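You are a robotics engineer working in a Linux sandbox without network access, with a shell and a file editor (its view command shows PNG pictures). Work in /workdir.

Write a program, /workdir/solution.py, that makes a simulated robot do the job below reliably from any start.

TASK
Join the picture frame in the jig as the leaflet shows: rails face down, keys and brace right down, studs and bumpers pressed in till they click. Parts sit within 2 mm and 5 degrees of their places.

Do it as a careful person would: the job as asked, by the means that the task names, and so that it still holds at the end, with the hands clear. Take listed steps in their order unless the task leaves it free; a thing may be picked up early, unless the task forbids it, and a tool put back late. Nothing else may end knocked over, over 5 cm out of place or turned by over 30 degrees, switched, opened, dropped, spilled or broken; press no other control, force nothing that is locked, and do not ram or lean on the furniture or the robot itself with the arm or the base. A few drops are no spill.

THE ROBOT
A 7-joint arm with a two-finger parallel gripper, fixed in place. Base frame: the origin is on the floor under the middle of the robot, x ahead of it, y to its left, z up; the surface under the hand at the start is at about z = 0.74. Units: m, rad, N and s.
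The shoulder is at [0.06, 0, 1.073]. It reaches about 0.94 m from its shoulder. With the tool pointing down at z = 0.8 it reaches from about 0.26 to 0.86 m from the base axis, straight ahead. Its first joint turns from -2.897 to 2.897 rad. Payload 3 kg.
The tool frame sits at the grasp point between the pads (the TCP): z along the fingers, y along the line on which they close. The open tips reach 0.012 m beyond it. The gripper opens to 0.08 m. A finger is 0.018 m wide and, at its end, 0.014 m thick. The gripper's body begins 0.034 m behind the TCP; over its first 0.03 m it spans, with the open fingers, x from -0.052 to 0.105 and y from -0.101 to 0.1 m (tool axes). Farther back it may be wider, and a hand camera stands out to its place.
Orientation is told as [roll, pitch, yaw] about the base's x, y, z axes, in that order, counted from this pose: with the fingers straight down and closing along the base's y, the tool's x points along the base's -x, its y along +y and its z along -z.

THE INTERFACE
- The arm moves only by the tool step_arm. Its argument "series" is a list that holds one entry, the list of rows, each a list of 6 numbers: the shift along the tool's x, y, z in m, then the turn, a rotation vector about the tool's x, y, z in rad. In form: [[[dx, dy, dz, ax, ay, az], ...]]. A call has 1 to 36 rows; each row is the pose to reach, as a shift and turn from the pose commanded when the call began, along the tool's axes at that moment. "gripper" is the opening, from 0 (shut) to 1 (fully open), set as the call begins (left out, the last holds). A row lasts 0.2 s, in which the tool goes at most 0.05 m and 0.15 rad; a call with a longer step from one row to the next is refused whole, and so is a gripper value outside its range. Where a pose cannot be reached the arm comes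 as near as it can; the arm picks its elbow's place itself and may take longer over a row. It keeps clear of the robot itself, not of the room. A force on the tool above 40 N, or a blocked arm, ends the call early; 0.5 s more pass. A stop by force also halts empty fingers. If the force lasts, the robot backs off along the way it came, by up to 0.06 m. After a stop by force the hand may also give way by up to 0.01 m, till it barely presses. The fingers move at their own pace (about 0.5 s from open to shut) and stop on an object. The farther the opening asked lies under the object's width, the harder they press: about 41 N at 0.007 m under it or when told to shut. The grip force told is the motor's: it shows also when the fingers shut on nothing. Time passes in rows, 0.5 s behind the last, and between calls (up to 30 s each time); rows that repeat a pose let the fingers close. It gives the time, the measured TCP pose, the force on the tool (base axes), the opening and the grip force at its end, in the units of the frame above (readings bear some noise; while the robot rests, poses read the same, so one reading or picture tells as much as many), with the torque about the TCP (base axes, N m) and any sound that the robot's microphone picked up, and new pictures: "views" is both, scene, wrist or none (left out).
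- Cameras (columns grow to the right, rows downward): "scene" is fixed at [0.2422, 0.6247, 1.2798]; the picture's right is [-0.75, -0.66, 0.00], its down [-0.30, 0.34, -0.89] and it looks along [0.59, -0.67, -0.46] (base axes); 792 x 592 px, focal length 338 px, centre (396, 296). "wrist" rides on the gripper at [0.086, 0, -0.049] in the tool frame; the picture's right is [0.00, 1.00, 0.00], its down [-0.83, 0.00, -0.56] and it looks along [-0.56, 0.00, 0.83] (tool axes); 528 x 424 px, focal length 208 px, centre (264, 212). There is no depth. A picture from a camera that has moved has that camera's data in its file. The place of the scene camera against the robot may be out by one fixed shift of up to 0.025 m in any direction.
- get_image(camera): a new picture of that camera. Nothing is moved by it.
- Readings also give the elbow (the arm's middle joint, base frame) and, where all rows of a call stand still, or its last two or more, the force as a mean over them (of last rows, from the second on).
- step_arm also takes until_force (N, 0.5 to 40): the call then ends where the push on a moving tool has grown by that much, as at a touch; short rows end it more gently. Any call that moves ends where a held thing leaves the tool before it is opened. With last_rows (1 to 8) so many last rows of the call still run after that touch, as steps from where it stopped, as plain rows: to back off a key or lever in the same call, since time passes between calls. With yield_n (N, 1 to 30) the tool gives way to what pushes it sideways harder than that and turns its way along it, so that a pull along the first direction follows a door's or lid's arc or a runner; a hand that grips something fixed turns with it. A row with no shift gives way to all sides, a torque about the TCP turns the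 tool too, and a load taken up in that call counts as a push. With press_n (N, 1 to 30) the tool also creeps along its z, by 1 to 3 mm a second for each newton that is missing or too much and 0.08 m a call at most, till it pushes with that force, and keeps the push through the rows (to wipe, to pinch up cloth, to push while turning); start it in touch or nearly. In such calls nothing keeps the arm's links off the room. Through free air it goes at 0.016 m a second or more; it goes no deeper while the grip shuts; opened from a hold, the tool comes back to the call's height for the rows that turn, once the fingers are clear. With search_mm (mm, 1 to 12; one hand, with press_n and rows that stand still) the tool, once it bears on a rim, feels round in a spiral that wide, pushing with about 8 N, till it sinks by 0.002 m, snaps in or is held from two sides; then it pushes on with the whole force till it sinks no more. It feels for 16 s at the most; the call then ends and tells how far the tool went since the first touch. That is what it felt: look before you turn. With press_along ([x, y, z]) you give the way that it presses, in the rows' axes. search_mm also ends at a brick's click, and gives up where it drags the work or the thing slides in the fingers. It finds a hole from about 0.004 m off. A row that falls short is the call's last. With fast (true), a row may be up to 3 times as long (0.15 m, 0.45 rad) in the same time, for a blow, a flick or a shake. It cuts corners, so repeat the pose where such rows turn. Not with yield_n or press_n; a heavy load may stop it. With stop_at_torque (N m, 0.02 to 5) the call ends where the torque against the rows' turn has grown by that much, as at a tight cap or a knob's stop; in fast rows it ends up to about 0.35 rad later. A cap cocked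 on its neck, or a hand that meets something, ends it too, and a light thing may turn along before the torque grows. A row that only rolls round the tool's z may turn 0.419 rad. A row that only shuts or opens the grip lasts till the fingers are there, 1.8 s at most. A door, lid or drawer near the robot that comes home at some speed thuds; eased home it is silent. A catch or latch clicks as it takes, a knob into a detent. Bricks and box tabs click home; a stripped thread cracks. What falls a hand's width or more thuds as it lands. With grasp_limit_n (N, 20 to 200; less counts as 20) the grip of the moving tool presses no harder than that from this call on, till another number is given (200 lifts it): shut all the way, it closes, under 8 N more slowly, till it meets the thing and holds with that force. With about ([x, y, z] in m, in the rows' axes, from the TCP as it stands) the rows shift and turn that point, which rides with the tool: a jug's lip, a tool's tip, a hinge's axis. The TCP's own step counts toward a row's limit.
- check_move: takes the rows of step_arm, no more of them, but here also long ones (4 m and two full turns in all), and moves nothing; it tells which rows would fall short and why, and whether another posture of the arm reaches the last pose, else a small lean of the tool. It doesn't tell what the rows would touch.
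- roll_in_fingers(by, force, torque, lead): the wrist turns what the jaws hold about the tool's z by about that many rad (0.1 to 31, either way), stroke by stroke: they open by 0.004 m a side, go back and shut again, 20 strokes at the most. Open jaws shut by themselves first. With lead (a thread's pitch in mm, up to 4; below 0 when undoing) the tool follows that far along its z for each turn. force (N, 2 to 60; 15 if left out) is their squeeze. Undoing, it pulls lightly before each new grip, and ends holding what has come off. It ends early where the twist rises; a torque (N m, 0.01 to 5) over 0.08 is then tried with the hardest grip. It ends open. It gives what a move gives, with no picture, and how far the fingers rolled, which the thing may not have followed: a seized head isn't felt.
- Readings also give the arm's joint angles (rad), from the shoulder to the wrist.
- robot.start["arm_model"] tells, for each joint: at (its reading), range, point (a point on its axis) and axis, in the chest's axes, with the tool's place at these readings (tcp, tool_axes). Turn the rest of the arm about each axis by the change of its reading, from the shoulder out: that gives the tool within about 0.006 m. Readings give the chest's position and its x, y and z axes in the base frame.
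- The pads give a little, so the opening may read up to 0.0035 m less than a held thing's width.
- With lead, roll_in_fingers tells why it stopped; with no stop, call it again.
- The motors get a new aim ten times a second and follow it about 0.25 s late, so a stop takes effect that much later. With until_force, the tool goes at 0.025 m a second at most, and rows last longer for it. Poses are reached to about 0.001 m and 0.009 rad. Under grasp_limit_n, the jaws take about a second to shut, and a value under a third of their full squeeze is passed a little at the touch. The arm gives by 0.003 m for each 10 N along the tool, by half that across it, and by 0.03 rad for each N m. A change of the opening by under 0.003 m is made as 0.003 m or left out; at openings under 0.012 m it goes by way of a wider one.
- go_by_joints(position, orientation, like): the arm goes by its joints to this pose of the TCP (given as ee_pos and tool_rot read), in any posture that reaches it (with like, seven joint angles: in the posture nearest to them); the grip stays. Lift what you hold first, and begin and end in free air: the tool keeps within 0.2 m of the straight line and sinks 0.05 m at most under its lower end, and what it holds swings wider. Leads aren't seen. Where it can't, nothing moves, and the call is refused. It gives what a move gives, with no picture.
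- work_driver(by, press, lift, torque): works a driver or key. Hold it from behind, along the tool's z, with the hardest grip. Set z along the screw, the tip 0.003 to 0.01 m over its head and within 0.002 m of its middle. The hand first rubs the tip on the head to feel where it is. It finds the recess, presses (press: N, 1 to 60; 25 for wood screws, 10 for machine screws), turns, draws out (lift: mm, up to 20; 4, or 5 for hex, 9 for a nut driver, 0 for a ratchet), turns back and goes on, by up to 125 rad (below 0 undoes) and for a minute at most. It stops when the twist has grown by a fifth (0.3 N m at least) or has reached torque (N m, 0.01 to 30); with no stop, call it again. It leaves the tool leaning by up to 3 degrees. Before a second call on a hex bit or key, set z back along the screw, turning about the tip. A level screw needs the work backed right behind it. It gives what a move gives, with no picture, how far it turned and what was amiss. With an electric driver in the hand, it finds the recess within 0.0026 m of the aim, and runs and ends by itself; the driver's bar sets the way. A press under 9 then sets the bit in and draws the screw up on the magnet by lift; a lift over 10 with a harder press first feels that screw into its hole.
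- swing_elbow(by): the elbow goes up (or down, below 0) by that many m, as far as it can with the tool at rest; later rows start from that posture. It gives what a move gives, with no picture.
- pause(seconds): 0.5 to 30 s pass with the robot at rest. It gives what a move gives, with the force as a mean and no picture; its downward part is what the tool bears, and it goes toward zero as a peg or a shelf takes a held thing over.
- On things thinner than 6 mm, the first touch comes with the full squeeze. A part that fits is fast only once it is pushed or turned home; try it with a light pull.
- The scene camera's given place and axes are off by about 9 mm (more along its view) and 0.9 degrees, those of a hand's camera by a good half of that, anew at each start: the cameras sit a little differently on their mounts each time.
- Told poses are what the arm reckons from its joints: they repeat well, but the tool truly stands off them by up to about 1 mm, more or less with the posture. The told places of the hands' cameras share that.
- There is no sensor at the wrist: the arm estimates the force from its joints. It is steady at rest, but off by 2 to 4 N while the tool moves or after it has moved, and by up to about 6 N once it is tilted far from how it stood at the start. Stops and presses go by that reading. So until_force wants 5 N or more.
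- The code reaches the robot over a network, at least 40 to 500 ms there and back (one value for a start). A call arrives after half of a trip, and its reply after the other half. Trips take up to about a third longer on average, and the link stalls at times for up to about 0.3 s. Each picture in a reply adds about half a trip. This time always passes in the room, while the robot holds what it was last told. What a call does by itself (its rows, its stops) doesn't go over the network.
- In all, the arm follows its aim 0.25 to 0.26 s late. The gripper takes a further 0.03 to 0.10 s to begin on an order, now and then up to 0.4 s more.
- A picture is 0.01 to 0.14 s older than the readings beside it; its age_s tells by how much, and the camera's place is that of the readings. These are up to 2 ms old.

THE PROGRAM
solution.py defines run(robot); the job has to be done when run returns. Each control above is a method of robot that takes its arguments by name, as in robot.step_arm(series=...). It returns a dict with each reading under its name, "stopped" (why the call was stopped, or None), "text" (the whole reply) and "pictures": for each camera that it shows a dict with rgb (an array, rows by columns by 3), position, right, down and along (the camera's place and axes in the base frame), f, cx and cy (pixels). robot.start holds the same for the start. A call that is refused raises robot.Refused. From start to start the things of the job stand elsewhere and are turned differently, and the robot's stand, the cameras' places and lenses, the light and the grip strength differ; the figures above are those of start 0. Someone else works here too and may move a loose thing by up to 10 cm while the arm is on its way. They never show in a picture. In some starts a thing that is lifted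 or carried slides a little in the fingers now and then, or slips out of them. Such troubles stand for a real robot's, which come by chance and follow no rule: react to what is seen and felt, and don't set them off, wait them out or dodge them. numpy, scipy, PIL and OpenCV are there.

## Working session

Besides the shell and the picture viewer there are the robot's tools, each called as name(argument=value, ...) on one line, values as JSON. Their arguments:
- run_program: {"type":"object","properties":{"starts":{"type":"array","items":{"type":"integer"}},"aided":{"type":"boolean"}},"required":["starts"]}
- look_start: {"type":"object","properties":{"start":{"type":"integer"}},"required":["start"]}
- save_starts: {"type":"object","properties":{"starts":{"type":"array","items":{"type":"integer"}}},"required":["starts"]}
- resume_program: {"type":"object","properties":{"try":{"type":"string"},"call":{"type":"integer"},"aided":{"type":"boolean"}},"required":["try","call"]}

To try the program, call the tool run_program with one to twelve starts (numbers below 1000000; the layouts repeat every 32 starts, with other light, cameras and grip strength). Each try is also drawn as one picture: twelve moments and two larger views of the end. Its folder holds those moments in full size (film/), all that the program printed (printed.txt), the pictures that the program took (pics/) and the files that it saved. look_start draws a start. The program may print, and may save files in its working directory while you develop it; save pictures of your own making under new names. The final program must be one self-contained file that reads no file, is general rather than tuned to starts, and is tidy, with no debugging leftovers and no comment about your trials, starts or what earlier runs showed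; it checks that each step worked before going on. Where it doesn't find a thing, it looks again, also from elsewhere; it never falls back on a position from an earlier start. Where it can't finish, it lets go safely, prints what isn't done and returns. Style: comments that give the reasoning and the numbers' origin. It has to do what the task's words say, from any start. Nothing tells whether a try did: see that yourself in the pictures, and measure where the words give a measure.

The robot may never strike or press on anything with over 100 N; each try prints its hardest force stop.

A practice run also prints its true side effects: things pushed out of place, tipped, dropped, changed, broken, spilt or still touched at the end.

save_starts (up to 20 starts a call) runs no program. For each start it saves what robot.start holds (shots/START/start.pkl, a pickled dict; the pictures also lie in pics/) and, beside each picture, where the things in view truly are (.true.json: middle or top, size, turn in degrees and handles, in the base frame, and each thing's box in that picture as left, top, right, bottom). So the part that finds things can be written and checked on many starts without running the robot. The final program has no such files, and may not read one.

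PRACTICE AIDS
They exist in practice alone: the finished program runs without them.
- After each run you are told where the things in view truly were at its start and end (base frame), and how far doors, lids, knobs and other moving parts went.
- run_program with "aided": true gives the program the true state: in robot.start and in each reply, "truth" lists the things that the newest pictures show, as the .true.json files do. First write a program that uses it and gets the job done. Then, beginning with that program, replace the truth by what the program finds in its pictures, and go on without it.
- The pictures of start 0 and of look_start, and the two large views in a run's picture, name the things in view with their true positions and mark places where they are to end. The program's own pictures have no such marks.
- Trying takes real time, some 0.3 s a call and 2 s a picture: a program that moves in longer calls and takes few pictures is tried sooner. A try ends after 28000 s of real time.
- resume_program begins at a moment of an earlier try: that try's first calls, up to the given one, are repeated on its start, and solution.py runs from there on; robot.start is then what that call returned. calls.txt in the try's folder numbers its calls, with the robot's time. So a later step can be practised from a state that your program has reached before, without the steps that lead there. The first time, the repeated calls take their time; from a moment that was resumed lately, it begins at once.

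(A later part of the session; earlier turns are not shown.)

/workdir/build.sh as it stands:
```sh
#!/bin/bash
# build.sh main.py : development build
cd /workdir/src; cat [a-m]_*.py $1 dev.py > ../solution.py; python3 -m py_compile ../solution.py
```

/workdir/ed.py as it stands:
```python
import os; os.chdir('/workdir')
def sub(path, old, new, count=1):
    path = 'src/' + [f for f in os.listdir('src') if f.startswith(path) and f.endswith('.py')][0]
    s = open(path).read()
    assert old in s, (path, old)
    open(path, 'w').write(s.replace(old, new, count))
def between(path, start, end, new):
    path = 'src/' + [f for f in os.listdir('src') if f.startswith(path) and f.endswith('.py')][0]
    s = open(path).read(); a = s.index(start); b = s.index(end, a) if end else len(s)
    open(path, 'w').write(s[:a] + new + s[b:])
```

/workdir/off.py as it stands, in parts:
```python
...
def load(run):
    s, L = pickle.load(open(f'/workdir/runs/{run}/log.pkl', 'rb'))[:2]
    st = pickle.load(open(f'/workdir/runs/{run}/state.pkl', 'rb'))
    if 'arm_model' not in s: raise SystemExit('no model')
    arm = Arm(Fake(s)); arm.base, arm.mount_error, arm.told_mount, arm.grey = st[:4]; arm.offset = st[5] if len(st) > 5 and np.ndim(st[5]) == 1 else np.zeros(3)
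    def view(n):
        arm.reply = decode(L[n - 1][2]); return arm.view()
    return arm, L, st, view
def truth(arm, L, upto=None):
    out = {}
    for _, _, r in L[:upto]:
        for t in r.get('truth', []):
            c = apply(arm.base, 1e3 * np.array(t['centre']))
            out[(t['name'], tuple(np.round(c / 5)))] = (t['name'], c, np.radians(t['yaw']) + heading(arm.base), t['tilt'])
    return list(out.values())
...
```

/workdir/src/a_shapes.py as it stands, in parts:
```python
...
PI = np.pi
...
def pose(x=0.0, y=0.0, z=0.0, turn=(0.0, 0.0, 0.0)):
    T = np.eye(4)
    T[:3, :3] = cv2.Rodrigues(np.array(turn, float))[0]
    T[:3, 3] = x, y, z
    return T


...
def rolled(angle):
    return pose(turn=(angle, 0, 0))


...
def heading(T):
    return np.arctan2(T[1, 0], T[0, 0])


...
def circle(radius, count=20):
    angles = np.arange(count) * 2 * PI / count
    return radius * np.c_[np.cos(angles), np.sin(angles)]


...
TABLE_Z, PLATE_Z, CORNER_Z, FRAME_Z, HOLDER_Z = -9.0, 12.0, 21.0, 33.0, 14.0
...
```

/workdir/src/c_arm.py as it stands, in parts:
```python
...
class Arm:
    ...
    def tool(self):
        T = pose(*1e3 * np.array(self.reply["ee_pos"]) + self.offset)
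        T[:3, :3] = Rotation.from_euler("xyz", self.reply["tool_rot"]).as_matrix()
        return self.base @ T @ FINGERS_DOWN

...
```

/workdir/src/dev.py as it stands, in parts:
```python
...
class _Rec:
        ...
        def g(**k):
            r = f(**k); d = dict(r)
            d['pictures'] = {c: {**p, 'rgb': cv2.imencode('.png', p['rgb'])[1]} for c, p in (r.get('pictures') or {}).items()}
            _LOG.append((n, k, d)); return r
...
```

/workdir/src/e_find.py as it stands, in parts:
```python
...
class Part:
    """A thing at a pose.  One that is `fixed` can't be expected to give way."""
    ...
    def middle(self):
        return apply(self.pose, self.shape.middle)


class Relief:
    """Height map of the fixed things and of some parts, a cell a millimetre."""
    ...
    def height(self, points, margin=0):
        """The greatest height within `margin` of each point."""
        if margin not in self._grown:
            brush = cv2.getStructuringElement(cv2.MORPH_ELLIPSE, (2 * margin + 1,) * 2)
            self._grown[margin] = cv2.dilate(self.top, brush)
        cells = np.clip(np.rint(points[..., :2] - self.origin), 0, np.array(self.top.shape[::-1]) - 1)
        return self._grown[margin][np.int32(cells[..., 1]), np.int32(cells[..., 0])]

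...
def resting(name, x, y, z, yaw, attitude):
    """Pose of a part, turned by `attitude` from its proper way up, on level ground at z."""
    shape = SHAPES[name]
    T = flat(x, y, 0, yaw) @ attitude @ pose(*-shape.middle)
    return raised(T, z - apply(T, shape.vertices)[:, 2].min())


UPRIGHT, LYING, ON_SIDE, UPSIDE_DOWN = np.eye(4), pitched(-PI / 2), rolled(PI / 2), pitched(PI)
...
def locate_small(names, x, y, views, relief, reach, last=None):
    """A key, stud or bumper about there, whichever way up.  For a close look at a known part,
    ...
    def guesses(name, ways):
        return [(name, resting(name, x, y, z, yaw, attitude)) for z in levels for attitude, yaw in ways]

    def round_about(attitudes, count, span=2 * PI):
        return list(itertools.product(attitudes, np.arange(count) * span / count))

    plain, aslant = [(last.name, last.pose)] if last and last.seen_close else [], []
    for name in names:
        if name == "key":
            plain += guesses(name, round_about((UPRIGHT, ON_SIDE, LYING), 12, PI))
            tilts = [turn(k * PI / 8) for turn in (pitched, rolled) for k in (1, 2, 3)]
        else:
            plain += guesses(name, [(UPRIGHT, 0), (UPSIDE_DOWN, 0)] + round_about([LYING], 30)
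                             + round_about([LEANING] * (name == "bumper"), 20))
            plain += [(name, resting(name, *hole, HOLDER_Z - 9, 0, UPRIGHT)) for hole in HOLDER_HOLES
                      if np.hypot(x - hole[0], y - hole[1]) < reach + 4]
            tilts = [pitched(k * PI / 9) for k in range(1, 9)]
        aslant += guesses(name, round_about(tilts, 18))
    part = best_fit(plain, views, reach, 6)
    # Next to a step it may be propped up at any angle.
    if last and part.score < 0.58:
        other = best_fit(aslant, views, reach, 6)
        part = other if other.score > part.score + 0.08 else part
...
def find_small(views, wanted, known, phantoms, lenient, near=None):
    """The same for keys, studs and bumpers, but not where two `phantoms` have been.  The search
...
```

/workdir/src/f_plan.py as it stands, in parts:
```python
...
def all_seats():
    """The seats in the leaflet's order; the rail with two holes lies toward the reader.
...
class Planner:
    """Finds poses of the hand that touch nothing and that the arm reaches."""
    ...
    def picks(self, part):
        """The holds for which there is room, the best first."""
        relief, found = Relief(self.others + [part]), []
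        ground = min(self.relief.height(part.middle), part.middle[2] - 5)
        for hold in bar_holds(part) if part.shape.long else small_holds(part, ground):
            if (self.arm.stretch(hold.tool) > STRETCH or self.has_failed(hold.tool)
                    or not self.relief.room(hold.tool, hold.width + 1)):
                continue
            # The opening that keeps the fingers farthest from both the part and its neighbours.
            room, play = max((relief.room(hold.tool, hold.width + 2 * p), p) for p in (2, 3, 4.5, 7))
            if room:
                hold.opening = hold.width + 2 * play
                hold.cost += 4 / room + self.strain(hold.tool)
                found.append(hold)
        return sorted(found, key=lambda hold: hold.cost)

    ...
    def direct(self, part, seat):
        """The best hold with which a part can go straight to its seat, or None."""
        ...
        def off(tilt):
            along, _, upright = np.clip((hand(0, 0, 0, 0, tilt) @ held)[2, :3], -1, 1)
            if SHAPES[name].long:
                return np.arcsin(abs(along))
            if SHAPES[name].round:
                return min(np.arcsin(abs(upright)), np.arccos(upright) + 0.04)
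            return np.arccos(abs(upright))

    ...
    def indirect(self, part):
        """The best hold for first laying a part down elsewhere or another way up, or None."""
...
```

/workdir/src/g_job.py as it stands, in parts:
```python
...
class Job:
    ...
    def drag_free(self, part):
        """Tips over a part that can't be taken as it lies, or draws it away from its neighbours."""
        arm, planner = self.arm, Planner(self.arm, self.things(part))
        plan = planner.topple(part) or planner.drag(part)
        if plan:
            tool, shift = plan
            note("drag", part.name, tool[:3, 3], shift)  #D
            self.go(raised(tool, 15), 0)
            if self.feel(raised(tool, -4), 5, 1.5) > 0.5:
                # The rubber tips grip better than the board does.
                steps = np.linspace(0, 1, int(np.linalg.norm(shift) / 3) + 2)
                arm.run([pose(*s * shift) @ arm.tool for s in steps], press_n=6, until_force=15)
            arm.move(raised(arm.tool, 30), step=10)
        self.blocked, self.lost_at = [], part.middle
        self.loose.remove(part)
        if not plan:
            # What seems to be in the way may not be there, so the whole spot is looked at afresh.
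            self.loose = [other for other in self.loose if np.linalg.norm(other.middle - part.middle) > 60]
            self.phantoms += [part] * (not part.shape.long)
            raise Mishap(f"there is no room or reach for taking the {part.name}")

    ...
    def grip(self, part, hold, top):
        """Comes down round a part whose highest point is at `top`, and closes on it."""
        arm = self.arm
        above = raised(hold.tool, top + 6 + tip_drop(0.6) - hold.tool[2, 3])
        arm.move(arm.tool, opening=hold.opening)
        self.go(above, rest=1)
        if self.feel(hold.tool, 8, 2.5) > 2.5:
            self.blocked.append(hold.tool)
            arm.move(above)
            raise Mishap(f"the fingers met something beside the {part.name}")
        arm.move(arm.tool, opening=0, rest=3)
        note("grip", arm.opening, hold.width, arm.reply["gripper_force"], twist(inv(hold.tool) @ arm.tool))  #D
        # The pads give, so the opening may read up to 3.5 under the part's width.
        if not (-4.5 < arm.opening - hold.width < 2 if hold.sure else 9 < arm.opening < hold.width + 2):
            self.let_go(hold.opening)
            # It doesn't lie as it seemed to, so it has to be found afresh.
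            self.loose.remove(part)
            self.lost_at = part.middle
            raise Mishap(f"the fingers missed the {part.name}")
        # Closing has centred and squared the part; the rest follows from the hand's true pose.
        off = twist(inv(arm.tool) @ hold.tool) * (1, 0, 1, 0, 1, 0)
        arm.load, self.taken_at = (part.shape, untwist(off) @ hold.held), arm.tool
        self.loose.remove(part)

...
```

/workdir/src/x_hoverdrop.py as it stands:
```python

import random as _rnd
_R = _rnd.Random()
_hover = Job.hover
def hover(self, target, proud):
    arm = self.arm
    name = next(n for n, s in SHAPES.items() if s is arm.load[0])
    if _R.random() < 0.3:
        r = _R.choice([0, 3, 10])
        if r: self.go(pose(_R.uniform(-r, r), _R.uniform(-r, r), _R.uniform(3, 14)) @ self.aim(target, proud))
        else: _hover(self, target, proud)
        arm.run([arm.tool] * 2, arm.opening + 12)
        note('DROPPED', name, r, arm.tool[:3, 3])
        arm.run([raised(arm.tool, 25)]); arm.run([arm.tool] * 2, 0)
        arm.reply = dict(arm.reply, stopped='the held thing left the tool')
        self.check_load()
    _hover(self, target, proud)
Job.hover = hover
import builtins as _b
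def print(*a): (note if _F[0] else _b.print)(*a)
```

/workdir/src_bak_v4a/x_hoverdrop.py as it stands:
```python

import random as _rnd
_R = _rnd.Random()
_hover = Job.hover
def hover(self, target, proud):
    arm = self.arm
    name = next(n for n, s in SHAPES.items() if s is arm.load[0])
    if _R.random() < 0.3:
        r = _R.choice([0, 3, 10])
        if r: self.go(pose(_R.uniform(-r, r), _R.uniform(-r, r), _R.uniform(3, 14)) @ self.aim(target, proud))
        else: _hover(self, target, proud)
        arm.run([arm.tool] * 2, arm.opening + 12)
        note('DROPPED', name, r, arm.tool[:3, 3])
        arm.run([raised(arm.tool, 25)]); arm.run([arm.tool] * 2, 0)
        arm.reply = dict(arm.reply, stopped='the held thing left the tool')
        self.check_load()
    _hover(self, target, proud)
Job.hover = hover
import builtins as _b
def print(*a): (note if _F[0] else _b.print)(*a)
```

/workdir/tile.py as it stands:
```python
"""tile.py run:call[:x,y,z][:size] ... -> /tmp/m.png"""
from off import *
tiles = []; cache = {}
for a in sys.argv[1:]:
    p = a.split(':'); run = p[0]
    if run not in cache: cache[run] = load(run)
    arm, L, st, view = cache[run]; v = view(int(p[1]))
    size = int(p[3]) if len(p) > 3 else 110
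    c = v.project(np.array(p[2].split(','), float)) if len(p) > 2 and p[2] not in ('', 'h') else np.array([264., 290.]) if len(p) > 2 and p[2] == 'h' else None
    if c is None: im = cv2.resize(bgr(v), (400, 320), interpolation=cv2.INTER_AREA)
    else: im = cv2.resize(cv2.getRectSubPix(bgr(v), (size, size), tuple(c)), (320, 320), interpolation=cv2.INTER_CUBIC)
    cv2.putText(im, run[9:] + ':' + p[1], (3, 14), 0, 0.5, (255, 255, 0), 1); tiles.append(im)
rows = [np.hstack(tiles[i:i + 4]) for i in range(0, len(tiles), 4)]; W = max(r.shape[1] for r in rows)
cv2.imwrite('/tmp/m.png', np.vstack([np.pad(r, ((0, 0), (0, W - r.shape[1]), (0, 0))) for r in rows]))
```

```bash
cd /workdir && for s in 213 214 215 218; do echo "== $s"; grep "DROPPED\|MISHAP\|found key\|relocate key\|drag \|SEATED key" runs/054_start$s/notes.txt | awk '/DROPPED|MISHAP/{f=12} f&&f--' | grep -v "SEATED" | cut -c1-125 | sed 's/there is no room or reach for taking/NOROOM/' | head -34; done
```

```text
== 213
#161 DROPPED key 3 [-99.66  71.77  65.2 ]
#163 MISHAP the part slipped out of the fingers 
#166 found key [-96.38  67.7   38.51] 45.32 up 0.00 0.76 True
#167 relocate key [-96.38  67.7   38.51] -> key [-96.98  68.01  38.23] 40.93 up 0.545 0.85
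#167 MISHAP NOROOM the key 
#169 found key [-96.36  67.72  38.53] 45.34 up 0.00 0.76 True
#170 relocate key [-96.36  67.72  38.53] -> key [-96.98  68.1   38.25] 40.97 up 0.545 0.84
#170 MISHAP NOROOM the key 
#175 relocate key [-99.  69.  34.] -> key [-96.92  68.1   38.75] 40.94 up 0.557 0.82
#175 drag key [-89.49  70.45  59.02] [18.89 16.38  0.  ]
#182 relocate key [-99.  69.  34.] -> key [-97.11  67.93  38.21] 44.57 up 0.670 0.76
#182 MISHAP NOROOM the key 
#198 MISHAP no key is to be seen 
#206 found key [-97.86  68.26  38.54] 46.45 up -0.00 0.54 True
#207 relocate key [-97.86  68.26  38.54] -> key [-96.4   67.53  38.52] 45.38 up -0.000 0.59
#208 relocate key [-96.4   67.53  38.52] -> key [-96.92  68.07  37.92] 43.91 up 0.513 0.67
#208 MISHAP NOROOM the key 
#213 found key [-95.99  67.59  38.53] 47.35 up -0.00 0.70 True
#214 relocate key [-95.99  67.59  38.53] -> key [-96.9   67.92  38.62] 44.38 up 0.668 0.76
#214 drag key [-95.55  66.5   58.93] [-23.2   -9.32   0.  ]
#226 found key [-102.71   64.2    42.86] 115.50 up 0.00 0.59 True
#228 relocate key [-102.71   64.2    42.86] -> key [-103.22   63.02   43.52] -133.50 up 0.505 0.82
#228 drag key [-104.18   62.52   67.78] [-17.21 -18.13  -0.  ]
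#235 found key [-113.32   51.29   43.02] 11.52 up 0.00 0.68 True
#236 relocate key [-113.32   51.29   43.02] -> key [-113.65   51.23   43.2 ] 56.94 up 0.000 0.74
#256 MISHAP the part slipped out of the fingers 
#264 found key [-176.74   58.57    7.22] -175.13 up 1.00 0.75 True
#265 relocate key [-176.74   58.57    7.22] -> key [-176.46   58.91    7.19] 3.82 up 1.000 0.71
#266 relocate key [-176.46   58.91    7.19] -> key [-176.57   58.93    6.74] 4.06 up 1.000 0.71
#302 DROPPED brace 0 [ 0.39  0.8  56.5 ]
#304 MISHAP the part slipped out of the fingers 
== 214
#142 DROPPED key 3 [97.86 69.36 65.23]
#144 MISHAP the part slipped out of the fingers 
#151 relocate key [385.28   5.77  18.46] -> key [384.49   5.83  18.93] 0.22 up 1.000 0.85
#152 relocate key [384.49   5.83  18.93] -> key [384.65   6.04  18.22] 0.33 up 1.000 0.88
#160 DROPPED key 3 [-97.13  65.44  61.59]
#162 MISHAP the part slipped out of the fingers 
#166 found key [-99.99  70.13  38.6 ] 53.49 up -0.00 0.75 True
#167 relocate key [-99.99  70.13  38.6 ] -> key [-96.76  73.8   28.99] -47.94 up -0.001 0.62
#167 MISHAP NOROOM the key 
#171 found key [-99.93  70.11  38.56] 51.07 up -0.00 0.75 True
#172 relocate key [-99.93  70.11  38.56] -> key [-96.83  74.    29.02] -44.72 up -0.001 0.63
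#172 MISHAP NOROOM the key 
#177 relocate key [-99.  69.  34.] -> key [-103.14   65.61   28.99] -36.13 up -0.002 0.62
#177 MISHAP NOROOM the key 
#180 relocate key [-99.  69.  34.] -> key [-100.45   70.4    38.5 ] -128.21 up 0.700 0.81
#181 relocate key [-100.45   70.4    38.5 ] -> key [-100.52   70.47   38.09] -128.12 up 0.700 0.74
#181 MISHAP NOROOM the key 
#189 found key [ 231.88 -164.97   -3.53] 29.03 up -0.00 0.51 True
#190 relocate key [ 231.88 -164.97   -3.53] -> stud [ 224.67 -168.72   -1.16] 33.40 up -0.000 0.74
#190 MISHAP what looked like a key is a stud 
#205 MISHAP no key is to be seen 
#215 found key [-100.33   71.63   38.34] 55.98 up 0.00 0.50 True
#216 relocate key [-100.33   71.63   38.34] -> key [-103.21   65.22   28.92] 23.10 up -0.000 0.63
#216 MISHAP NOROOM the key 
#218 found key [-99.85  70.05  38.58] 51.89 up -0.00 0.80 True
#219 relocate key [-99.85  70.05  38.58] -> key [-97.75  72.82  43.01] -54.50 up -0.001 0.61
#220 relocate key [-97.75  72.82  43.01] -> key [-100.74   70.38   39.6 ] -128.09 up 0.713 0.58
#239 MISHAP the key does not sit right 
#242 found key [-96.77  67.9   38.49] 45.44 up -0.00 0.79 True
#243 relocate key [-96.77  67.9   38.49] -> key [-93.29  70.61  43.  ] -58.77 up -0.001 0.68
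#244 relocate key [-93.29  70.61  43.  ] -> key [-96.99  67.78  40.37] -134.38 up 0.774 0.60
#250 MISHAP the fingers missed the key 
#252 found key [-96.42  65.04  38.54] 68.40 up -0.00 0.82 True
#253 relocate key [-96.42  65.04  38.54] -> key [-96.26  64.77  38.49] 66.12 up -0.000 0.72
== 215
#122 DROPPED key 3 [ 98.68 -71.18  59.04]
#124 MISHAP the part slipped out of the fingers 
#127 found key [ 98.58 -67.94  38.46] 37.53 up -0.00 0.66 True
#128 relocate key [ 98.58 -67.94  38.46] -> key [102.79 -64.34  28.88] -63.36 up -0.002 0.69
#128 MISHAP NOROOM the key 
#130 found key [ 98.11 -67.42  38.55] 35.44 up -0.00 0.64 True
#131 relocate key [ 98.11 -67.42  38.55] -> key [103.05 -64.26  28.88] -80.00 up -0.001 0.73
#131 MISHAP NOROOM the key 
#135 found key [ 98.06 -67.36  38.63] 36.60 up -0.00 0.65 True
#136 relocate key [ 98.06 -67.36  38.63] -> key [102.57 -64.33  28.92] -62.20 up -0.002 0.68
#136 MISHAP NOROOM the key 
#139 relocate key [385.33   4.88  19.06] -> key [385.39   4.55  19.25] -0.08 up 1.000 0.80
#140 relocate key [385.39   4.55  19.25] -> key [385.36   4.5   19.65] -0.01 up 1.000 0.84
#148 MISHAP the arm fell short () 
#149 MISHAP the arm fell short (stopped in row 4: the force on the tool passed its limit at 46 N (the readings are from after
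#157 relocate key [200.  30.   7.] -> key [199.65  29.43   7.3 ] 90.00 up 1.000 0.69
#158 relocate key [199.65  29.43   7.3 ] -> key [199.6   29.47   7.2 ] 89.98 up 1.000 0.78
#179 relocate key [385.35  55.21  18.94] -> key [385.58  54.51  19.12] 0.25 up 1.000 0.82
#180 relocate key [385.58  54.51  19.12] -> key [385.44  54.36  19.55] 179.88 up 1.000 0.84
#204 found key [  97.59 -164.03   -3.26] -13.88 up 0.00 0.76 True
#205 relocate key [  97.59 -164.03   -3.26] -> key [  97.92 -164.     -3.27] 164.62 up 0.000 0.76
#206 relocate key [  97.92 -164.     -3.27] -> key [  97.89 -164.     -3.32] 164.56 up 0.001 0.81
#243 DROPPED key 0 [-98.58  69.32  54.16]
#245 MISHAP the part slipped out of the fingers 
#252 found key [-99.65  71.8   38.51] 38.03 up 0.00 0.74 True
#253 relocate key [-99.65  71.8   38.51] -> key [-95.23  74.17  28.95] -79.65 up -0.001 0.65
#253 MISHAP NOROOM the key 
#255 found key [-99.79  71.5   38.58] 38.16 up 0.00 0.75 True
#256 relocate key [-99.79  71.5   38.58] -> key [-95.09  74.28  28.95] -81.32 up -0.001 0.65
#256 MISHAP NOROOM the key 
#258 found key [-99.96  71.75  38.49] 38.76 up 0.00 0.69 True
#259 relocate key [-99.96  71.75  38.49] -> key [-95.21  74.19  28.95] -73.61 up -0.001 0.61
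#259 MISHAP NOROOM the key 
#262 relocate key [-99.  69.  34.] -> key [-95.32  74.38  28.97] -64.40 up -0.002 0.65
== 218
#142 MISHAP the part slipped out of the fingers 
#145 found key [175.57  92.21   7.01] 73.59 up 1.00 0.75 True
#146 relocate key [175.57  92.21   7.01] -> key [175.19  91.44   7.11] 73.89 up 1.000 0.69
#147 relocate key [175.19  91.44   7.11] -> key [175.27  91.57   6.71] 73.92 up 1.000 0.72
#153 MISHAP the fingers missed the key 
#156 found key [176.01  91.86   7.06] 74.06 up 1.00 0.76 True
#157 relocate key [176.01  91.86   7.06] -> key [175.85  91.18   7.09] 73.13 up 1.000 0.72
#158 relocate key [175.85  91.18   7.09] -> key [176.09  91.26   6.65] 73.41 up 1.000 0.72
#164 MISHAP the fingers missed the key 
#169 found key [175.51  91.53   7.04] 75.36 up 1.00 0.74 True
#170 relocate key [175.51  91.53   7.04] -> key [175.3   90.77   7.11] 73.27 up 1.000 0.73
#171 relocate key [175.3   90.77   7.11] -> key [175.41  90.74   6.96] 73.42 up 1.000 0.74
#183 relocate key [200.  30.   7.] -> key [209.24  30.24   7.18] 0.28 up 1.000 0.84
#184 relocate key [209.24  30.24   7.18] -> key [209.16  30.21   7.03] 0.19 up 1.000 0.83
#202 relocate key [385.13   5.32  18.9 ] -> key [384.56   4.28  19.04] -0.14 up 1.000 0.84
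#203 relocate key [384.56   4.28  19.04] -> key [385.02   4.7   18.67] 0.27 up 1.000 0.83
#211 DROPPED key 10 [-107.01   72.25   67.65]
#213 MISHAP the part slipped out of the fingers 
#217 found key [-113.01   76.78   40.07] 34.48 up 1.00 0.86 True
#218 relocate key [-113.01   76.78   40.07] -> key [-112.87   76.42   40.17] 34.27 up 1.000 0.89
#219 relocate key [-112.87   76.42   40.17] -> key [-112.82   76.53   39.82] 34.59 up 1.000 0.84
#271 MISHAP the part slipped out of the fingers 
#283 MISHAP the part slipped out of the fingers 
#362 MISHAP the part slipped out of the fingers 
```

```bash
cd /workdir && python3 tile.py 054_start213:167:-99,69,38:70 054_start214:167:-99,69,38:70 054_start215:128:99,-69,38:70 054_start215:253:-99,69,38:70; grep -n "^def small_holds" -A48 src/f_plan.py; grep -n "    def drag" -A32 src/f_plan.py; python3 - <<'EOF'
exec(open('/workdir/off.py').read())
for run,n in (('054_start213',167),('054_start214',167),('054_start215',128),('054_start215',253)):
    arm, L, st, view = load(run)
    print([(c.round(1), round(np.degrees(y)), t) for nm,c,y,t in truth(arm, L[n-1:n]) if 'key' in nm and t])
EOF
grep "^#14[7-9] \|^#15[0-3] " runs/054_start218/notes.txt | grep -v "  fit" | cut -c1-150;  grep "^#14[5-9] " runs/054_start215/notes.txt | grep -v "  fit" | cut -c1-150
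```

```text
118:def small_holds(part, ground):
119-    """Holds on a key, stud or bumper.  One that lies is taken with the hand tilted by about
120-    45 degrees, so that tilting the other way brings it upright."""
121-    T, shape = part.pose, part.shape
122-    points, axis = apply(T, shape.vertices), T[:3, 2]
123-    standing, low = abs(axis[2]) > 0.7, max(points[:, 2].min(), ground) + 1.5
124-    # Each way of closing the fingers, and whether it leaves the part's pose in them certain.
125-    if standing and shape.round:
126-        ways = [(k * PI / 12, True) for k in range(12)]
127-        low = max(low, points[:, 2].max() - 9) if axis[2] > 0 else low
128-    elif standing:
129-        ways = [(heading(T) + turn, turn == 0) for turn in (0, 0.3, -0.3, PI / 2)]
130-        low = points[:, 2].max() - 6.5
131-    else:
132-        across = np.arctan2(axis[1], axis[0]) + PI / 2
133-        ways = [(across + turn, turn == 0) for turn in np.arange(12) * PI / 12]
134-    for (way, sure), flip in itertools.product(ways, (-PI / 2, PI / 2)):
135-        closing, along = (np.array([np.cos(a), np.sin(a)]) for a in (way, way + flip))
136-        span = points[:, :2] @ closing
137-        # A part that is propped up gets turned, unless the pads meet it squarely.
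138-        sure &= abs(closing @ axis[:2]) < 0.1 if shape.round else np.abs(closing @ T[:2, :2]).max() > 0.99
139-        grips = [(tilt, 0) for tilt in (0, 0.35, -0.35, -0.52, 0.6, 0.79, 0.87)]
140-        for tilt, offset in (grips if sure else grips[:3]) + [(0, d) for d in (3, -3, 6, -6)]:
141-            aim = part.middle
142-            if shape.round and not standing and abs(closing @ axis[:2]) < 0.7:
143-                # With a tilt it is held near its top, so that the pin stands out beyond the pads.
144-                aim = apply(T, (0, 0, -2 if abs(tilt) > 0.5 else -7))
145-            tool = hand(0, 0, low + tip_drop(tilt), way + flip, tilt)
146-            tool[:2, 3] = ((span.max() + span.min()) / 2 * closing + (aim[:2] @ along + offset) * along
147-                           - 3.3 * tool[:2, 2])
148-            cost = abs(offset) / 3 + abs(tilt) * (0.5 if sure and axis[2] < 0.7 else 6)
149-            if not sure:
150-                cost += 1 + np.ptp(span) / 10 + 3 * abs(np.sin(2 * (way - ways[0][0])))
151-            yield Hold(part, tool, np.ptp(span), cost, sure and not offset)
152-
153-
154-class Planner:
155-    """Finds poses of the hand that touch nothing and that the arm reaches."""
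156-
157-    def __init__(self, arm, others, blocked=()):
158-        self.arm, self.others, self.relief, self.blocked = arm, others, Relief(others), blocked
159-
160-    def has_failed(self, tool):
161-        """Whether the fingers have met something unseen in about this pose."""
162-        return any(apart(tool, T) < 8 and abs(tool[:3, 1] @ T[:3, 1]) > 0.97 for T in self.blocked)
163-
164-    def strain(self, tool):
165-        """A cost for poses that are near the arm's limits or near the leaflet, which may shift."""
166-        return (3 * ramp(self.arm.stretch(tool), STRETCH - 16, STRETCH)
302:    def drag(self, part):
303-        """How to draw a part along under the shut fingertips, to where there is room beside it:
304-        the tool's first pose and the shift, or None.  Loose neighbours may give way."""
305-        shape, T, fixed = part.shape, part.pose, Relief([other for other in self.others if other.fixed])
306-        points, level = apply(T, shape.points), flat(*part.middle, heading(T))
307-        near = points[np.hypot(*(points - part.middle).T[:2]) < 25]
308-        top = near[near[:, 2] > near[:, 2].max() - 0.5].mean(0)
309-        # Pairs of places for the two fingers.
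310-        beside = (np.c_[np.linspace(-0.5, 0.5, 6) * shape.high[0], np.full(6, 26)] if shape.long
311-                  else circle(20, 12)[:6])
312-        pairs = np.array([apply(level, np.c_[beside * sign, np.zeros(6)]) for sign in
313-                          ((1, 1), (1, -1) if shape.long else (-1, -1))])
314-        distances, options = (15, 30, 50, 80) if shape.long else (25,), []
315-        for distance, angle in itertools.product(distances, np.arange(16) * PI / 8):
316-            way = flat(0, 0, 0, heading(T) + angle)[:3, 0]
317-            path = np.arange(5, distance + 1, 5)[:, None] * way
318-            swept, end = points + path[:, None], part.middle + path[-1]
319-            # Beyond the board the table's edge is not far.
320-            strays = fixed.height(end) < 0 and np.hypot(*end[:2]) > np.hypot(*part.middle[:2])
321-            if strays or np.any(fixed.height(swept) > swept[..., 2] + 3) or near_leaflet(swept[-1], 0):
322-                continue
323-            free = np.mean(np.all(self.relief.height(pairs + path[-1], 9) < top[2] - 9, 0))
324-            pushed = np.mean(self.relief.height(swept) > swept[..., 2] + 2)
325-            cost = distance / 400 - min(free, 0.5) + 4 * pushed
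326-            # A rail on its side must not be tipped onto its back.
327-            cost += 2 * max(way @ T[:3, 2], 0) * (shape.long and abs(T[2, 1]) > 0.7)
328-            options.append((cost, path))
329-        sides = np.vstack([(0, 0), circle(7, 8)])
330-        for _, path in sorted(options, key=lambda option: option[0]):
331-            for side, yaw in itertools.product(sides, np.arange(-2, 3) * PI / 4):
332-                tool = hand(*top[:2] + side, top[2] + TIP, self.arm.bearing(top) + yaw)
333-                if self.draws(tool, path):
334-                    return tool, path[-1]
[(array([-96.7,  68.1,  35.8]), 41, 57)]
[(array([-101.2,   70.2,   35.9]), 52, 46)]
[(array([ 99.1, -67. ,  35. ]), 38, 64)]
[(array([-98.7,  71.2,  35. ]), 39, 132)]
#147   run 6 [174.87  90.35  51.97] -> [175.77  89.91  52.4 ] [-0.50 1.90 -0.20] 79.90 {}  []
#147 relocate key [175.19  91.44   7.11] -> key [175.27  91.57   6.71] 73.92 up 1.000 0.72
#147 hold key indirect [1.63 0.   7.77] yaw 3.16 tilt -20.05 open 25.00 cost 5.10
#148   run 1 [175.77  89.91  52.4 ] -> [175.55  90.26  52.3 ] [-0.90 0.90 -1.00] 25.40 {'gripper': 0.31251272348283904}  []
#149   run 2 [174.96  90.48  34.99] -> [174.21  90.6   34.9 ] [0.30 1.80 0.00] 25.40 {}  []
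#150   run 6 [174.96  90.48  21.57] -> [175.48  90.17  21.5 ] [-0.50 1.00 0.30] 25.40 {'until_force': 8}  []
#151   run 4 [175.48  90.17  21.5 ] -> [175.41  90.38  22.3 ] [-1.00 1.70 1.80] 7.90 {'gripper': 0.0}  []
#151 grip 7.90 11.00 33.50 [-0.28 -0.46 -0.68  0.01 -0.    0.01]
#152   run 4 [175.41  90.38  22.3 ] -> [175.62  90.45  21.4 ] [-1.00 1.10 0.00] 24.80 {'gripper': 0.31251272348283904}  []
#153   run 3 [175.62  90.45  46.4 ] -> [175.62  89.91  46.2 ] [-1.40 1.90 -0.60] 24.80 {}  []
#153 MISHAP the fingers missed the key 
#153 Trying again: the fingers missed the key.
#153 checkpoint
#145   run 5 [385.06   4.11  44.28] -> [385.26   4.31  44.48] [-0.50 -0.30 0.50] 18.90 {}  []
#145   held [0.6  0.69 0.69] 0
#145 in hand key 1.00 [ 0. -0. -0.] [ 0.  0. -0.] [TRUE [-0.  -0.9  2.8] tilt 0 vs 0]
#146   run 13 [ 40.26 -12.93  69.03] -> [ 40.04 -11.42  70.51] [0.20 -0.70 0.60] 18.90 {}  []
#146   jig [0.14 0.29] 0.01 1.00 34
#146   rail bottom rail [0.11 0.18] -1.53 0.80 51
#146   rail short rail [ 1.15 -0.09] 0.92 0.56 36
#146 SEATED key [0. 0. 0.] 0.50
#146   held [0.72 0.77 0.77] 0
#146 in hand key 1.00 [-0. -0.  0.] [ 0.  0. -0.] [TRUE [ 0.8 -1.3  2.8] tilt 1 vs 1]
#146   place [ 0.1  -0.06] [0.92 0.7 ]
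#147   run 3 [ 99.41 -68.68  60.13] -> [ 99.48 -66.78  65.74] [-1.10 4.00 12.30] 18.90 {}  []
#148   run 1 [ 99.41 -68.68  60.13] -> [ 99.28 -66.18  65.14] [2.40 4.40 22.10] 18.90 {}  []
#148 MISHAP the arm fell short () 
#148 Trying again: the arm fell short ().
#148 checkpoint
#148 lay down key True [200.37  30.    19.94] 110.19 0.00
#149   run 8 [200.37  30.    31.94] -> [124.3  -45.51  63.04] [-0.20 0.00 0.90] 18.90 {} stopped in row 4: the force on the tool passed its []
#149 MISHAP the arm fell short (stopped in row 4: the force on the tool passed its limit at 46 N (the readings are from after the stop); the commanded
#149 Trying again: the arm fell short (stopped in row 4: the force on the tool passed its limit at 46 N (the readings are from after the stop); the co
#149 checkpoint
#149 lay down key True [200.37  30.    19.94] 110.19 0.00
```

View /tmp/m.png

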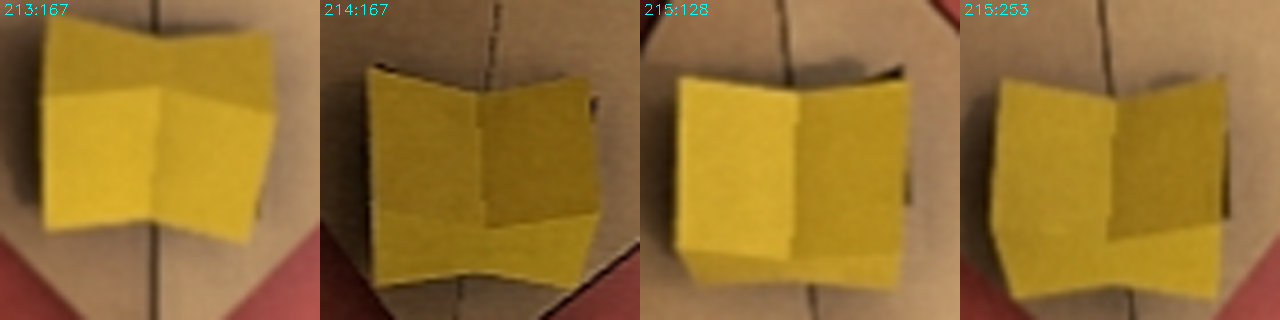

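```bash
cd /workdir && python3 - <<'EOF'
from ed import *
sub('e', '''            plain += guesses(name, round_about((UPRIGHT, ON_SIDE, LYING), 12, PI))
''', '''            plain += guesses(name, round_about((UPRIGHT, ON_SIDE, LYING), 12, PI))
            if levels.max() >= FRAME_Z:
                # Dropped over a pocket, it may roll half over and lodge 6.5 deep in the mouth.
                plain += [(name, resting(name, x, y, FRAME_Z - 6.5, yaw, rolled(roll)))
                          for yaw in (-PI / 4, PI / 4) for roll in (-1.1, -0.8, 0.8, 1.1)]
''')
sub('f', '''        ground = min(self.relief.height(part.middle), part.middle[2] - 5)
''', '''        # The fingers can't go down into a hollow that the part lies in.
        rim = self.relief.height(part.middle[:2] + circle(13, 12)).min()
        ground = max(min(self.relief.height(part.middle), part.middle[2] - 5), rim)
''')
sub('g', "else 9 < arm.opening < hold.width + 2", "else 6 < arm.opening < hold.width + 2")
EOF
./build.sh; cat > t_lodge.py <<'EOF'
exec(open('off.py').read())
def note(*a): pass
for run,c,far,n,k in (('054_start213',163,(165,166),167,7),('054_start214',162,(165,166),167,7),('054_start215',124,(126,127),128,5),('054_start215',245,(251,252),253,7)):
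    arm, L, st, view = load(run)
    d = pickle.loads(pickle.load(open(f'runs/{run}/ck.pkl','rb'))[c]); vars(arm).update(d['arm'])
    seats=all_seats()
    things=[Part('jig', d['jig'], fixed=True)]+[Part(s.name,T,fixed=True) for s,T in zip(seats,d['seats']) if T is not None]
    p=find_small([view(m) for m in far],['key'],things,[],False,d['lost_at'][:2])[0]
    show=lambda p:(p.middle.round(1), round(np.degrees(heading(p.pose))), round(np.degrees(np.arccos(p.pose[2,2]))), round(p.score,2))
    q=locate_small(['key','stud'],*p.middle[:2],[view(n)],Relief([t for t in things if t.shape.long]),8,p)
    print(run, show(p), show(q), [(c.round(1), round(np.degrees(y)), t) for nm,c,y,t in truth(arm, L[n-1:n]) if 'key' in nm and t])
    pl=Planner(arm,things); h=pl.direct(q,seats[k]); g=h or pl.indirect(q)
    print('    direct',h is not None, g and (round(g.width,1),g.sure,g.tool[:3,3].round(1),round(np.degrees(np.arcsin(g.tool[2,0])))))
EOF
python3 t_lodge.py
```

```text
054_start213 (array([-96.9,  68. ,  37.2]), 42, 58, np.float64(0.84)) (array([-97.,  68.,  38.]), 41, 57, np.float64(0.83)) [(array([-96.7,  68.1,  35.8]), 41, 57)]
    direct False (np.float64(20.6), True, array([-97. ,  68. ,  46.5]), 0)
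054_start214 (array([-100.7,   70.5,   37.5]), 52, 45, np.float64(0.8)) (array([-100.6,   70.3,   37.6]), 52, 46, np.float64(0.82)) [(array([-101.2,   70.2,   35.9]), 52, 46)]
    direct False (np.float64(21.1), True, array([-101.5,   71. ,   48.9]), 20)
054_start215 (array([ 97.9, -66.5,  37.4]), 37, 66, np.float64(0.74)) (array([ 97.9, -66.7,  37.7]), 37, 64, np.float64(0.81)) [(array([ 99.1, -67. ,  35. ]), 38, 64)]
    direct False (np.float64(20.8), True, array([ 96.8, -65.2,  49.5]), 34)
054_start215 (array([-99.9,  72. ,  36.8]), 39, 47, np.float64(0.75)) (array([-100.3,   71.5,   37.9]), 39, 48, np.float64(0.78)) [(array([-98.7,  71.2,  35. ]), 39, 132)]
    direct False (np.float64(21.2), True, array([-100.9,   72.4,   48.9]), 20)
```

```bash
cd /workdir && sed -i 's/lodge 6.5 deep/lodge 8.5 deep/; s/FRAME_Z - 6.5, yaw, rolled/FRAME_Z - 8.5, yaw, rolled/' src/e_find.py && ./build.sh && python3 t_lodge.py | cut -c1-200 && sed 's/if _R.random() < 0.3:/if name == "key" and next(s for s in self.seats if not s.part).tries == 1:/; s/\[0, 3, 10\]/[0, 3, 3, 5]/' src/x_hoverdrop.py > src/x_keydrop.py && cat >> src/x_keydrop.py <<'EOF'
_seats = all_seats
def all_seats(): return _seats()[:8]
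EOF
./build.sh x_keydrop.py
```

```text
054_start213 (array([-96.9,  68. ,  36.8]), 42, 58, np.float64(0.83)) (array([-97.1,  68. ,  37.3]), 41, 57, np.float64(0.8)) [(array([-96.7,  68.1,  35.8]), 41, 57)]
    direct False (np.float64(20.4), True, array([-97.1,  68. ,  46.5]), 0)
054_start214 (array([-100.8,   70.6,   36.9]), 52, 45, np.float64(0.8)) (array([-100.6,   70.3,   37.3]), 52, 46, np.float64(0.81)) [(array([-101.2,   70.2,   35.9]), 52, 46)]
    direct False (np.float64(21.1), True, array([-101.5,   71. ,   48.9]), 20)
054_start215 (array([ 97.9, -66.5,  37. ]), 37, 66, np.float64(0.75)) (array([ 97.9, -66.7,  37.4]), 38, 64, np.float64(0.8)) [(array([ 99.1, -67. ,  35. ]), 38, 64)]
    direct False (np.float64(20.8), True, array([ 96.8, -65.2,  49.5]), 34)
054_start215 (array([-100. ,   72.2,   36.1]), 39, 48, np.float64(0.75)) (array([-100.2,   71.6,   37.6]), 39, 48, np.float64(0.78)) [(array([-98.7,  71.2,  35. ]), 39, 132)]
    direct False (np.float64(21.1), True, array([-100.9,   72.5,   48.9]), 20)
```

run_program(starts=[219,220,221,222,223], aided=true)

```text
start 219: the program ran to its end; ended at 595 s after 275 calls; force stops 0; side effects: none; picture: runs/055_start219/film.png
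truly, at the start (base frame, m): bottom rail middle [0.689, 0.324, 0.759], turned -168.0 degrees; plain rail middle [0.675, 0.246, 0.759], turned 0.0 degrees; short rail middle [0.715, 0.171, 0.759], turned 0.0 degrees; short rail middle [0.725, -0.274, 0.759], turned 0.0 degrees; dovetail key middle [0.56, -0.465, 0.768], turned -90.0 degrees; dovetail key middle [0.61, -0.465, 0.768], turned -90.0 degrees; dovetail key middle [0.66, -0.465, 0.768], turned -90.0 degrees; dovetail key middle [0.71, -0.465, 0.768], turned -90.0 degrees; pine brace middle [0.783, -0.396, 0.756], turned 157.0 degrees; hanging stud middle [0.534, -0.339, 0.757], turned 8.0 degrees; rubber bumper middle [0.48, 0.187, 0.75], turned -135.0 degrees; hanging stud middle [0.54, -0.375, 0.757], turned 125.0 degrees; rubber bumper middle [0.494, 0.093, 0.75], turned 23.0 degrees
truly, at the end (base frame, m): bottom rail middle [0.586, -0.079, 0.771], turned -90.0 degrees; plain rail middle [0.724, -0.079, 0.771], turned 90.0 degrees; short rail middle [0.655, 0.019, 0.771], turned 180.0 degrees; short rail middle [0.655, -0.179, 0.771], turned 0.0 degrees; dovetail key middle [0.586, 0.02, 0.775], turned 44.0 degrees; dovetail key middle [0.724, 0.019, 0.775], turned -44.0 degrees; dovetail key middle [0.586, -0.178, 0.775], turned -45.0 degrees; dovetail key middle [0.724, -0.179, 0.775], turned 46.0 degrees; pine brace middle [0.783, -0.396, 0.756], turned 157.0 degrees; hanging stud middle [0.534, -0.339, 0.757], turned 8.0 degrees; rubber bumper middle [0.48, 0.187, 0.75], turned -135.0 degrees; hanging stud middle [0.54, -0.375, 0.757], turned 125.0 degrees; rubber bumper middle [0.494, 0.093, 0.75], turned 23.0 degrees; corner jig middle [0.655, -0.08, 0.759], turned -90.0 degrees; green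 work board middle [0.675, -0.08, 0.751], turned -90.0 degrees; joining leaflet middle [0.945, -0.08, 0.873], turned -90.0 degrees

start 220: the program ran to its end; ended at 678 s after 302 calls; force stops 0; side effects: none; picture: runs/055_start220/film.png
truly, at the start (base frame, m): bottom rail middle [0.185, 0.784, 0.758], turned 22.0 degrees; plain rail middle [0.303, 0.722, 0.759], turned 45.0 degrees; short rail middle [0.423, 0.708, 0.759], turned 80.0 degrees; short rail middle [0.706, 0.39, 0.759], turned 45.0 degrees; dovetail key middle [0.725, 0.138, 0.768], turned -45.0 degrees; dovetail key middle [0.76, 0.173, 0.768], turned -45.0 degrees; dovetail key middle [0.795, 0.209, 0.768], turned -45.0 degrees; dovetail key middle [0.831, 0.244, 0.768], turned -45.0 degrees; pine brace middle [0.771, 0.325, 0.756], turned -45.0 degrees; hanging stud middle [0.5, 0.215, 0.748], turned 161.0 degrees; rubber bumper middle [0.219, 0.553, 0.75], turned -60.0 degrees; hanging stud middle [0.64, 0.104, 0.748], turned 60.0 degrees; rubber bumper middle [0.242, 0.515, 0.75], turned 174.0 degrees
truly, at the end (base frame, m): bottom rail middle [0.471, 0.428, 0.771], turned -45.0 degrees; plain rail middle [0.569, 0.526, 0.771], turned 135.0 degrees; short rail middle [0.45, 0.547, 0.771], turned -135.0 degrees; short rail middle [0.59, 0.407, 0.771], turned 45.0 degrees; dovetail key middle [0.542, 0.359, 0.775], turned 0.0 degrees; dovetail key middle [0.401, 0.498, 0.775], turned -90.0 degrees; dovetail key middle [0.499, 0.596, 0.775], turned 1.0 degrees; dovetail key middle [0.639, 0.456, 0.775], turned -90.0 degrees; pine brace middle [0.771, 0.325, 0.756], turned -45.0 degrees; hanging stud middle [0.5, 0.215, 0.748], turned 161.0 degrees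; rubber bumper middle [0.219, 0.553, 0.75], turned -60.0 degrees; hanging stud middle [0.64, 0.104, 0.748], turned 60.0 degrees; rubber bumper middle [0.242, 0.515, 0.75], turned 174.0 degrees; corner jig middle [0.52, 0.477, 0.759], turned -45.0 degrees; green work board middle [0.534, 0.491, 0.751], turned -45.0 degrees; joining leaflet middle [0.715, 0.694, 0.873], turned -45.0 degrees

start 221: the program ran to its end; ended at 514 s after 254 calls; force stops 0; side effects: none; picture: runs/055_start221/film.png
truly, at the start (base frame, m): bottom rail middle [0.675, 0.271, 0.759], turned 0.0 degrees; plain rail middle [0.675, 0.196, 0.759], turned 0.0 degrees; short rail middle [0.715, 0.121, 0.759], turned 0.0 degrees; short rail middle [0.725, -0.324, 0.759], turned 0.0 degrees; dovetail key middle [0.56, -0.515, 0.768], turned -90.0 degrees; dovetail key middle [0.61, -0.515, 0.768], turned -90.0 degrees; dovetail key middle [0.66, -0.515, 0.768], turned -90.0 degrees; dovetail key middle [0.71, -0.515, 0.768], turned -90.0 degrees; pine brace middle [0.766, -0.43, 0.756], turned 131.0 degrees; hanging stud middle [0.535, -0.392, 0.757], turned -139.0 degrees; rubber bumper middle [0.532, 0.149, 0.759], turned 59.0 degrees; hanging stud middle [0.55, -0.464, 0.757], turned -61.0 degrees; rubber bumper middle [0.5, 0.079, 0.75], turned 104.0 degrees; corner jig middle [0.655, -0.13, 0.759], turned -90.0 degrees; green work board middle [0.675, -0.13, 0.751], turned -90.0 degrees
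truly, at the end (base frame, m): bottom rail middle [0.586, -0.13, 0.771], turned -90.0 degrees; plain rail middle [0.724, -0.13, 0.771], turned 90.0 degrees; short rail middle [0.654, -0.031, 0.771], turned 180.0 degrees; short rail middle [0.655, -0.229, 0.771], turned 0.0 degrees; dovetail key middle [0.586, -0.031, 0.775], turned -134.0 degrees; dovetail key middle [0.586, -0.229, 0.775], turned -46.0 degrees; dovetail key middle [0.724, -0.031, 0.775], turned -44.0 degrees; dovetail key middle [0.724, -0.229, 0.775], turned 45.0 degrees; pine brace middle [0.766, -0.43, 0.756], turned 131.0 degrees; hanging stud middle [0.535, -0.392, 0.757], turned -139.0 degrees; rubber bumper middle [0.532, 0.149, 0.759], turned 59.0 degrees; hanging stud middle [0.55, -0.464, 0.757], turned -61.0 degrees; rubber bumper middle [0.5, 0.079, 0.75], turned 104.0 degrees; corner jig middle [0.655, -0.13, 0.759], turned -90.0 degrees; green work board middle [0.675, -0.13, 0.751], turned -90.0 degrees; joining leaflet middle [0.952, -0.14, 0.873], turned -90.0 degrees

start 222: the program ran to its end; ended at 518 s after 213 calls; force stops 0; side effects: none; picture: runs/055_start222/film.png
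truly, at the start (base frame, m): bottom rail middle [0.582, 0.404, 0.759], turned -29.0 degrees; plain rail middle [0.625, 0.296, 0.759], turned 0.0 degrees; short rail middle [0.677, 0.199, 0.759], turned 172.0 degrees; short rail middle [0.675, -0.224, 0.759], turned 0.0 degrees; dovetail key middle [0.51, -0.415, 0.768], turned -90.0 degrees; dovetail key middle [0.56, -0.415, 0.768], turned -90.0 degrees; dovetail key middle [0.61, -0.415, 0.768], turned -90.0 degrees; dovetail key middle [0.66, -0.415, 0.768], turned -90.0 degrees; pine brace middle [0.679, -0.332, 0.756], turned 94.0 degrees; hanging stud middle [0.438, -0.196, 0.748], turned 94.0 degrees; rubber bumper middle [0.515, 0.235, 0.764], turned -90.0 degrees; hanging stud middle [0.419, -0.331, 0.748], turned -62.0 degrees; rubber bumper middle [0.428, 0.144, 0.75], turned -48.0 degrees
truly, at the end (base frame, m): bottom rail middle [0.536, -0.031, 0.771], turned -90.0 degrees; plain rail middle [0.675, -0.03, 0.771], turned 90.0 degrees; short rail middle [0.605, 0.069, 0.771], turned -180.0 degrees; short rail middle [0.606, -0.129, 0.771], turned 0.0 degrees; dovetail key middle [0.536, -0.129, 0.775], turned -43.0 degrees; dovetail key middle [0.536, 0.069, 0.775], turned 45.0 degrees; dovetail key middle [0.675, -0.129, 0.775], turned -135.0 degrees; dovetail key middle [0.674, 0.069, 0.775], turned -43.0 degrees; pine brace middle [0.679, -0.332, 0.756], turned 94.0 degrees; hanging stud middle [0.438, -0.196, 0.748], turned 94.0 degrees; rubber bumper middle [0.515, 0.235, 0.764], turned -90.0 degrees; hanging stud middle [0.419, -0.331, 0.748], turned -62.0 degrees; rubber bumper middle [0.428, 0.144, 0.75], turned -48.0 degrees; corner jig middle [0.605, -0.03, 0.759], turned -90.0 degrees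; green work board middle [0.625, -0.03, 0.751], turned -90.0 degrees; joining leaflet middle [0.895, -0.03, 0.873], turned -90.0 degrees

start 223: the program ran to its end; ended at 788 s after 328 calls; force stops 1, the hardest at 42 N; side effects: none; picture: runs/055_start223/film.png
truly, at the start (base frame, m): bottom rail middle [0.625, 0.571, 0.759], turned 0.0 degrees; plain rail middle [0.625, 0.496, 0.759], turned 0.0 degrees; short rail middle [0.695, 0.418, 0.759], turned 165.0 degrees; short rail middle [0.675, -0.024, 0.759], turned 0.0 degrees; dovetail key middle [0.51, -0.215, 0.768], turned -90.0 degrees; dovetail key middle [0.56, -0.215, 0.768], turned -90.0 degrees; dovetail key middle [0.61, -0.215, 0.768], turned -90.0 degrees; dovetail key middle [0.66, -0.215, 0.768], turned -90.0 degrees; pine brace middle [0.741, -0.164, 0.756], turned 31.0 degrees; hanging stud middle [0.489, -0.016, 0.757], turned 64.0 degrees; rubber bumper middle [0.515, 0.435, 0.764], turned -90.0 degrees; hanging stud middle [0.536, -0.172, 0.757], turned -90.0 degrees; rubber bumper middle [0.514, 0.356, 0.759], turned -19.0 degrees; corner jig middle [0.605, 0.17, 0.759], turned -90.0 degrees; green work board middle [0.625, 0.17, 0.751], turned -90.0 degrees
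truly, at the end (base frame, m): bottom rail middle [0.536, 0.171, 0.771], turned -90.0 degrees; plain rail middle [0.674, 0.17, 0.771], turned 90.0 degrees; short rail middle [0.605, 0.269, 0.771], turned -180.0 degrees; short rail middle [0.605, 0.071, 0.771], turned 0.0 degrees; dovetail key middle [0.535, 0.269, 0.775], turned 45.0 degrees; dovetail key middle [0.674, 0.269, 0.775], turned -45.0 degrees; dovetail key middle [0.536, 0.071, 0.775], turned -46.0 degrees; dovetail key middle [0.674, 0.071, 0.775], turned -135.0 degrees; pine brace middle [0.742, -0.164, 0.756], turned 31.0 degrees; hanging stud middle [0.489, -0.016, 0.757], turned 64.0 degrees; rubber bumper middle [0.515, 0.435, 0.764], turned -90.0 degrees; hanging stud middle [0.536, -0.172, 0.757], turned -90.0 degrees; rubber bumper middle [0.514, 0.356, 0.759], turned -19.0 degrees; corner jig middle [0.605, 0.17, 0.759], turned -90.0 degrees; green work board middle [0.625, 0.17, 0.751], turned -90.0 degrees; joining leaflet middle [0.895, 0.17, 0.873], turned -90.0 degrees
```

```bash
cd /workdir && for s in 219 220 221 222 223; do echo "== $s $(grep DROPPED runs/055_start$s/notes.txt | awk '{print $3 $4}' | tr '\n' ' ') mishaps $(grep -c MISHAP runs/055_start$s/notes.txt) $(grep Giving runs/055_start$s/notes.txt)"; done; grep -h MISHAP runs/055_start*/notes.txt | cut -d' ' -f3- | cut -c1-100 | sort | uniq -c | sort -rn
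```

```text
== 219 key5 key3 key3 key3  mishaps 5 
== 220 key3 key5 key5 key5  mishaps 6 
== 221 key3 key0 key5 key0  mishaps 4 
== 222 key3 key0 key0  mishaps 4 
== 223 key5 key3 key3  mishaps 8 
     18 the part slipped out of the fingers 
      6 the key is not where it was 
      2 the key does not sit right 
      1 the fingers missed the key 
```

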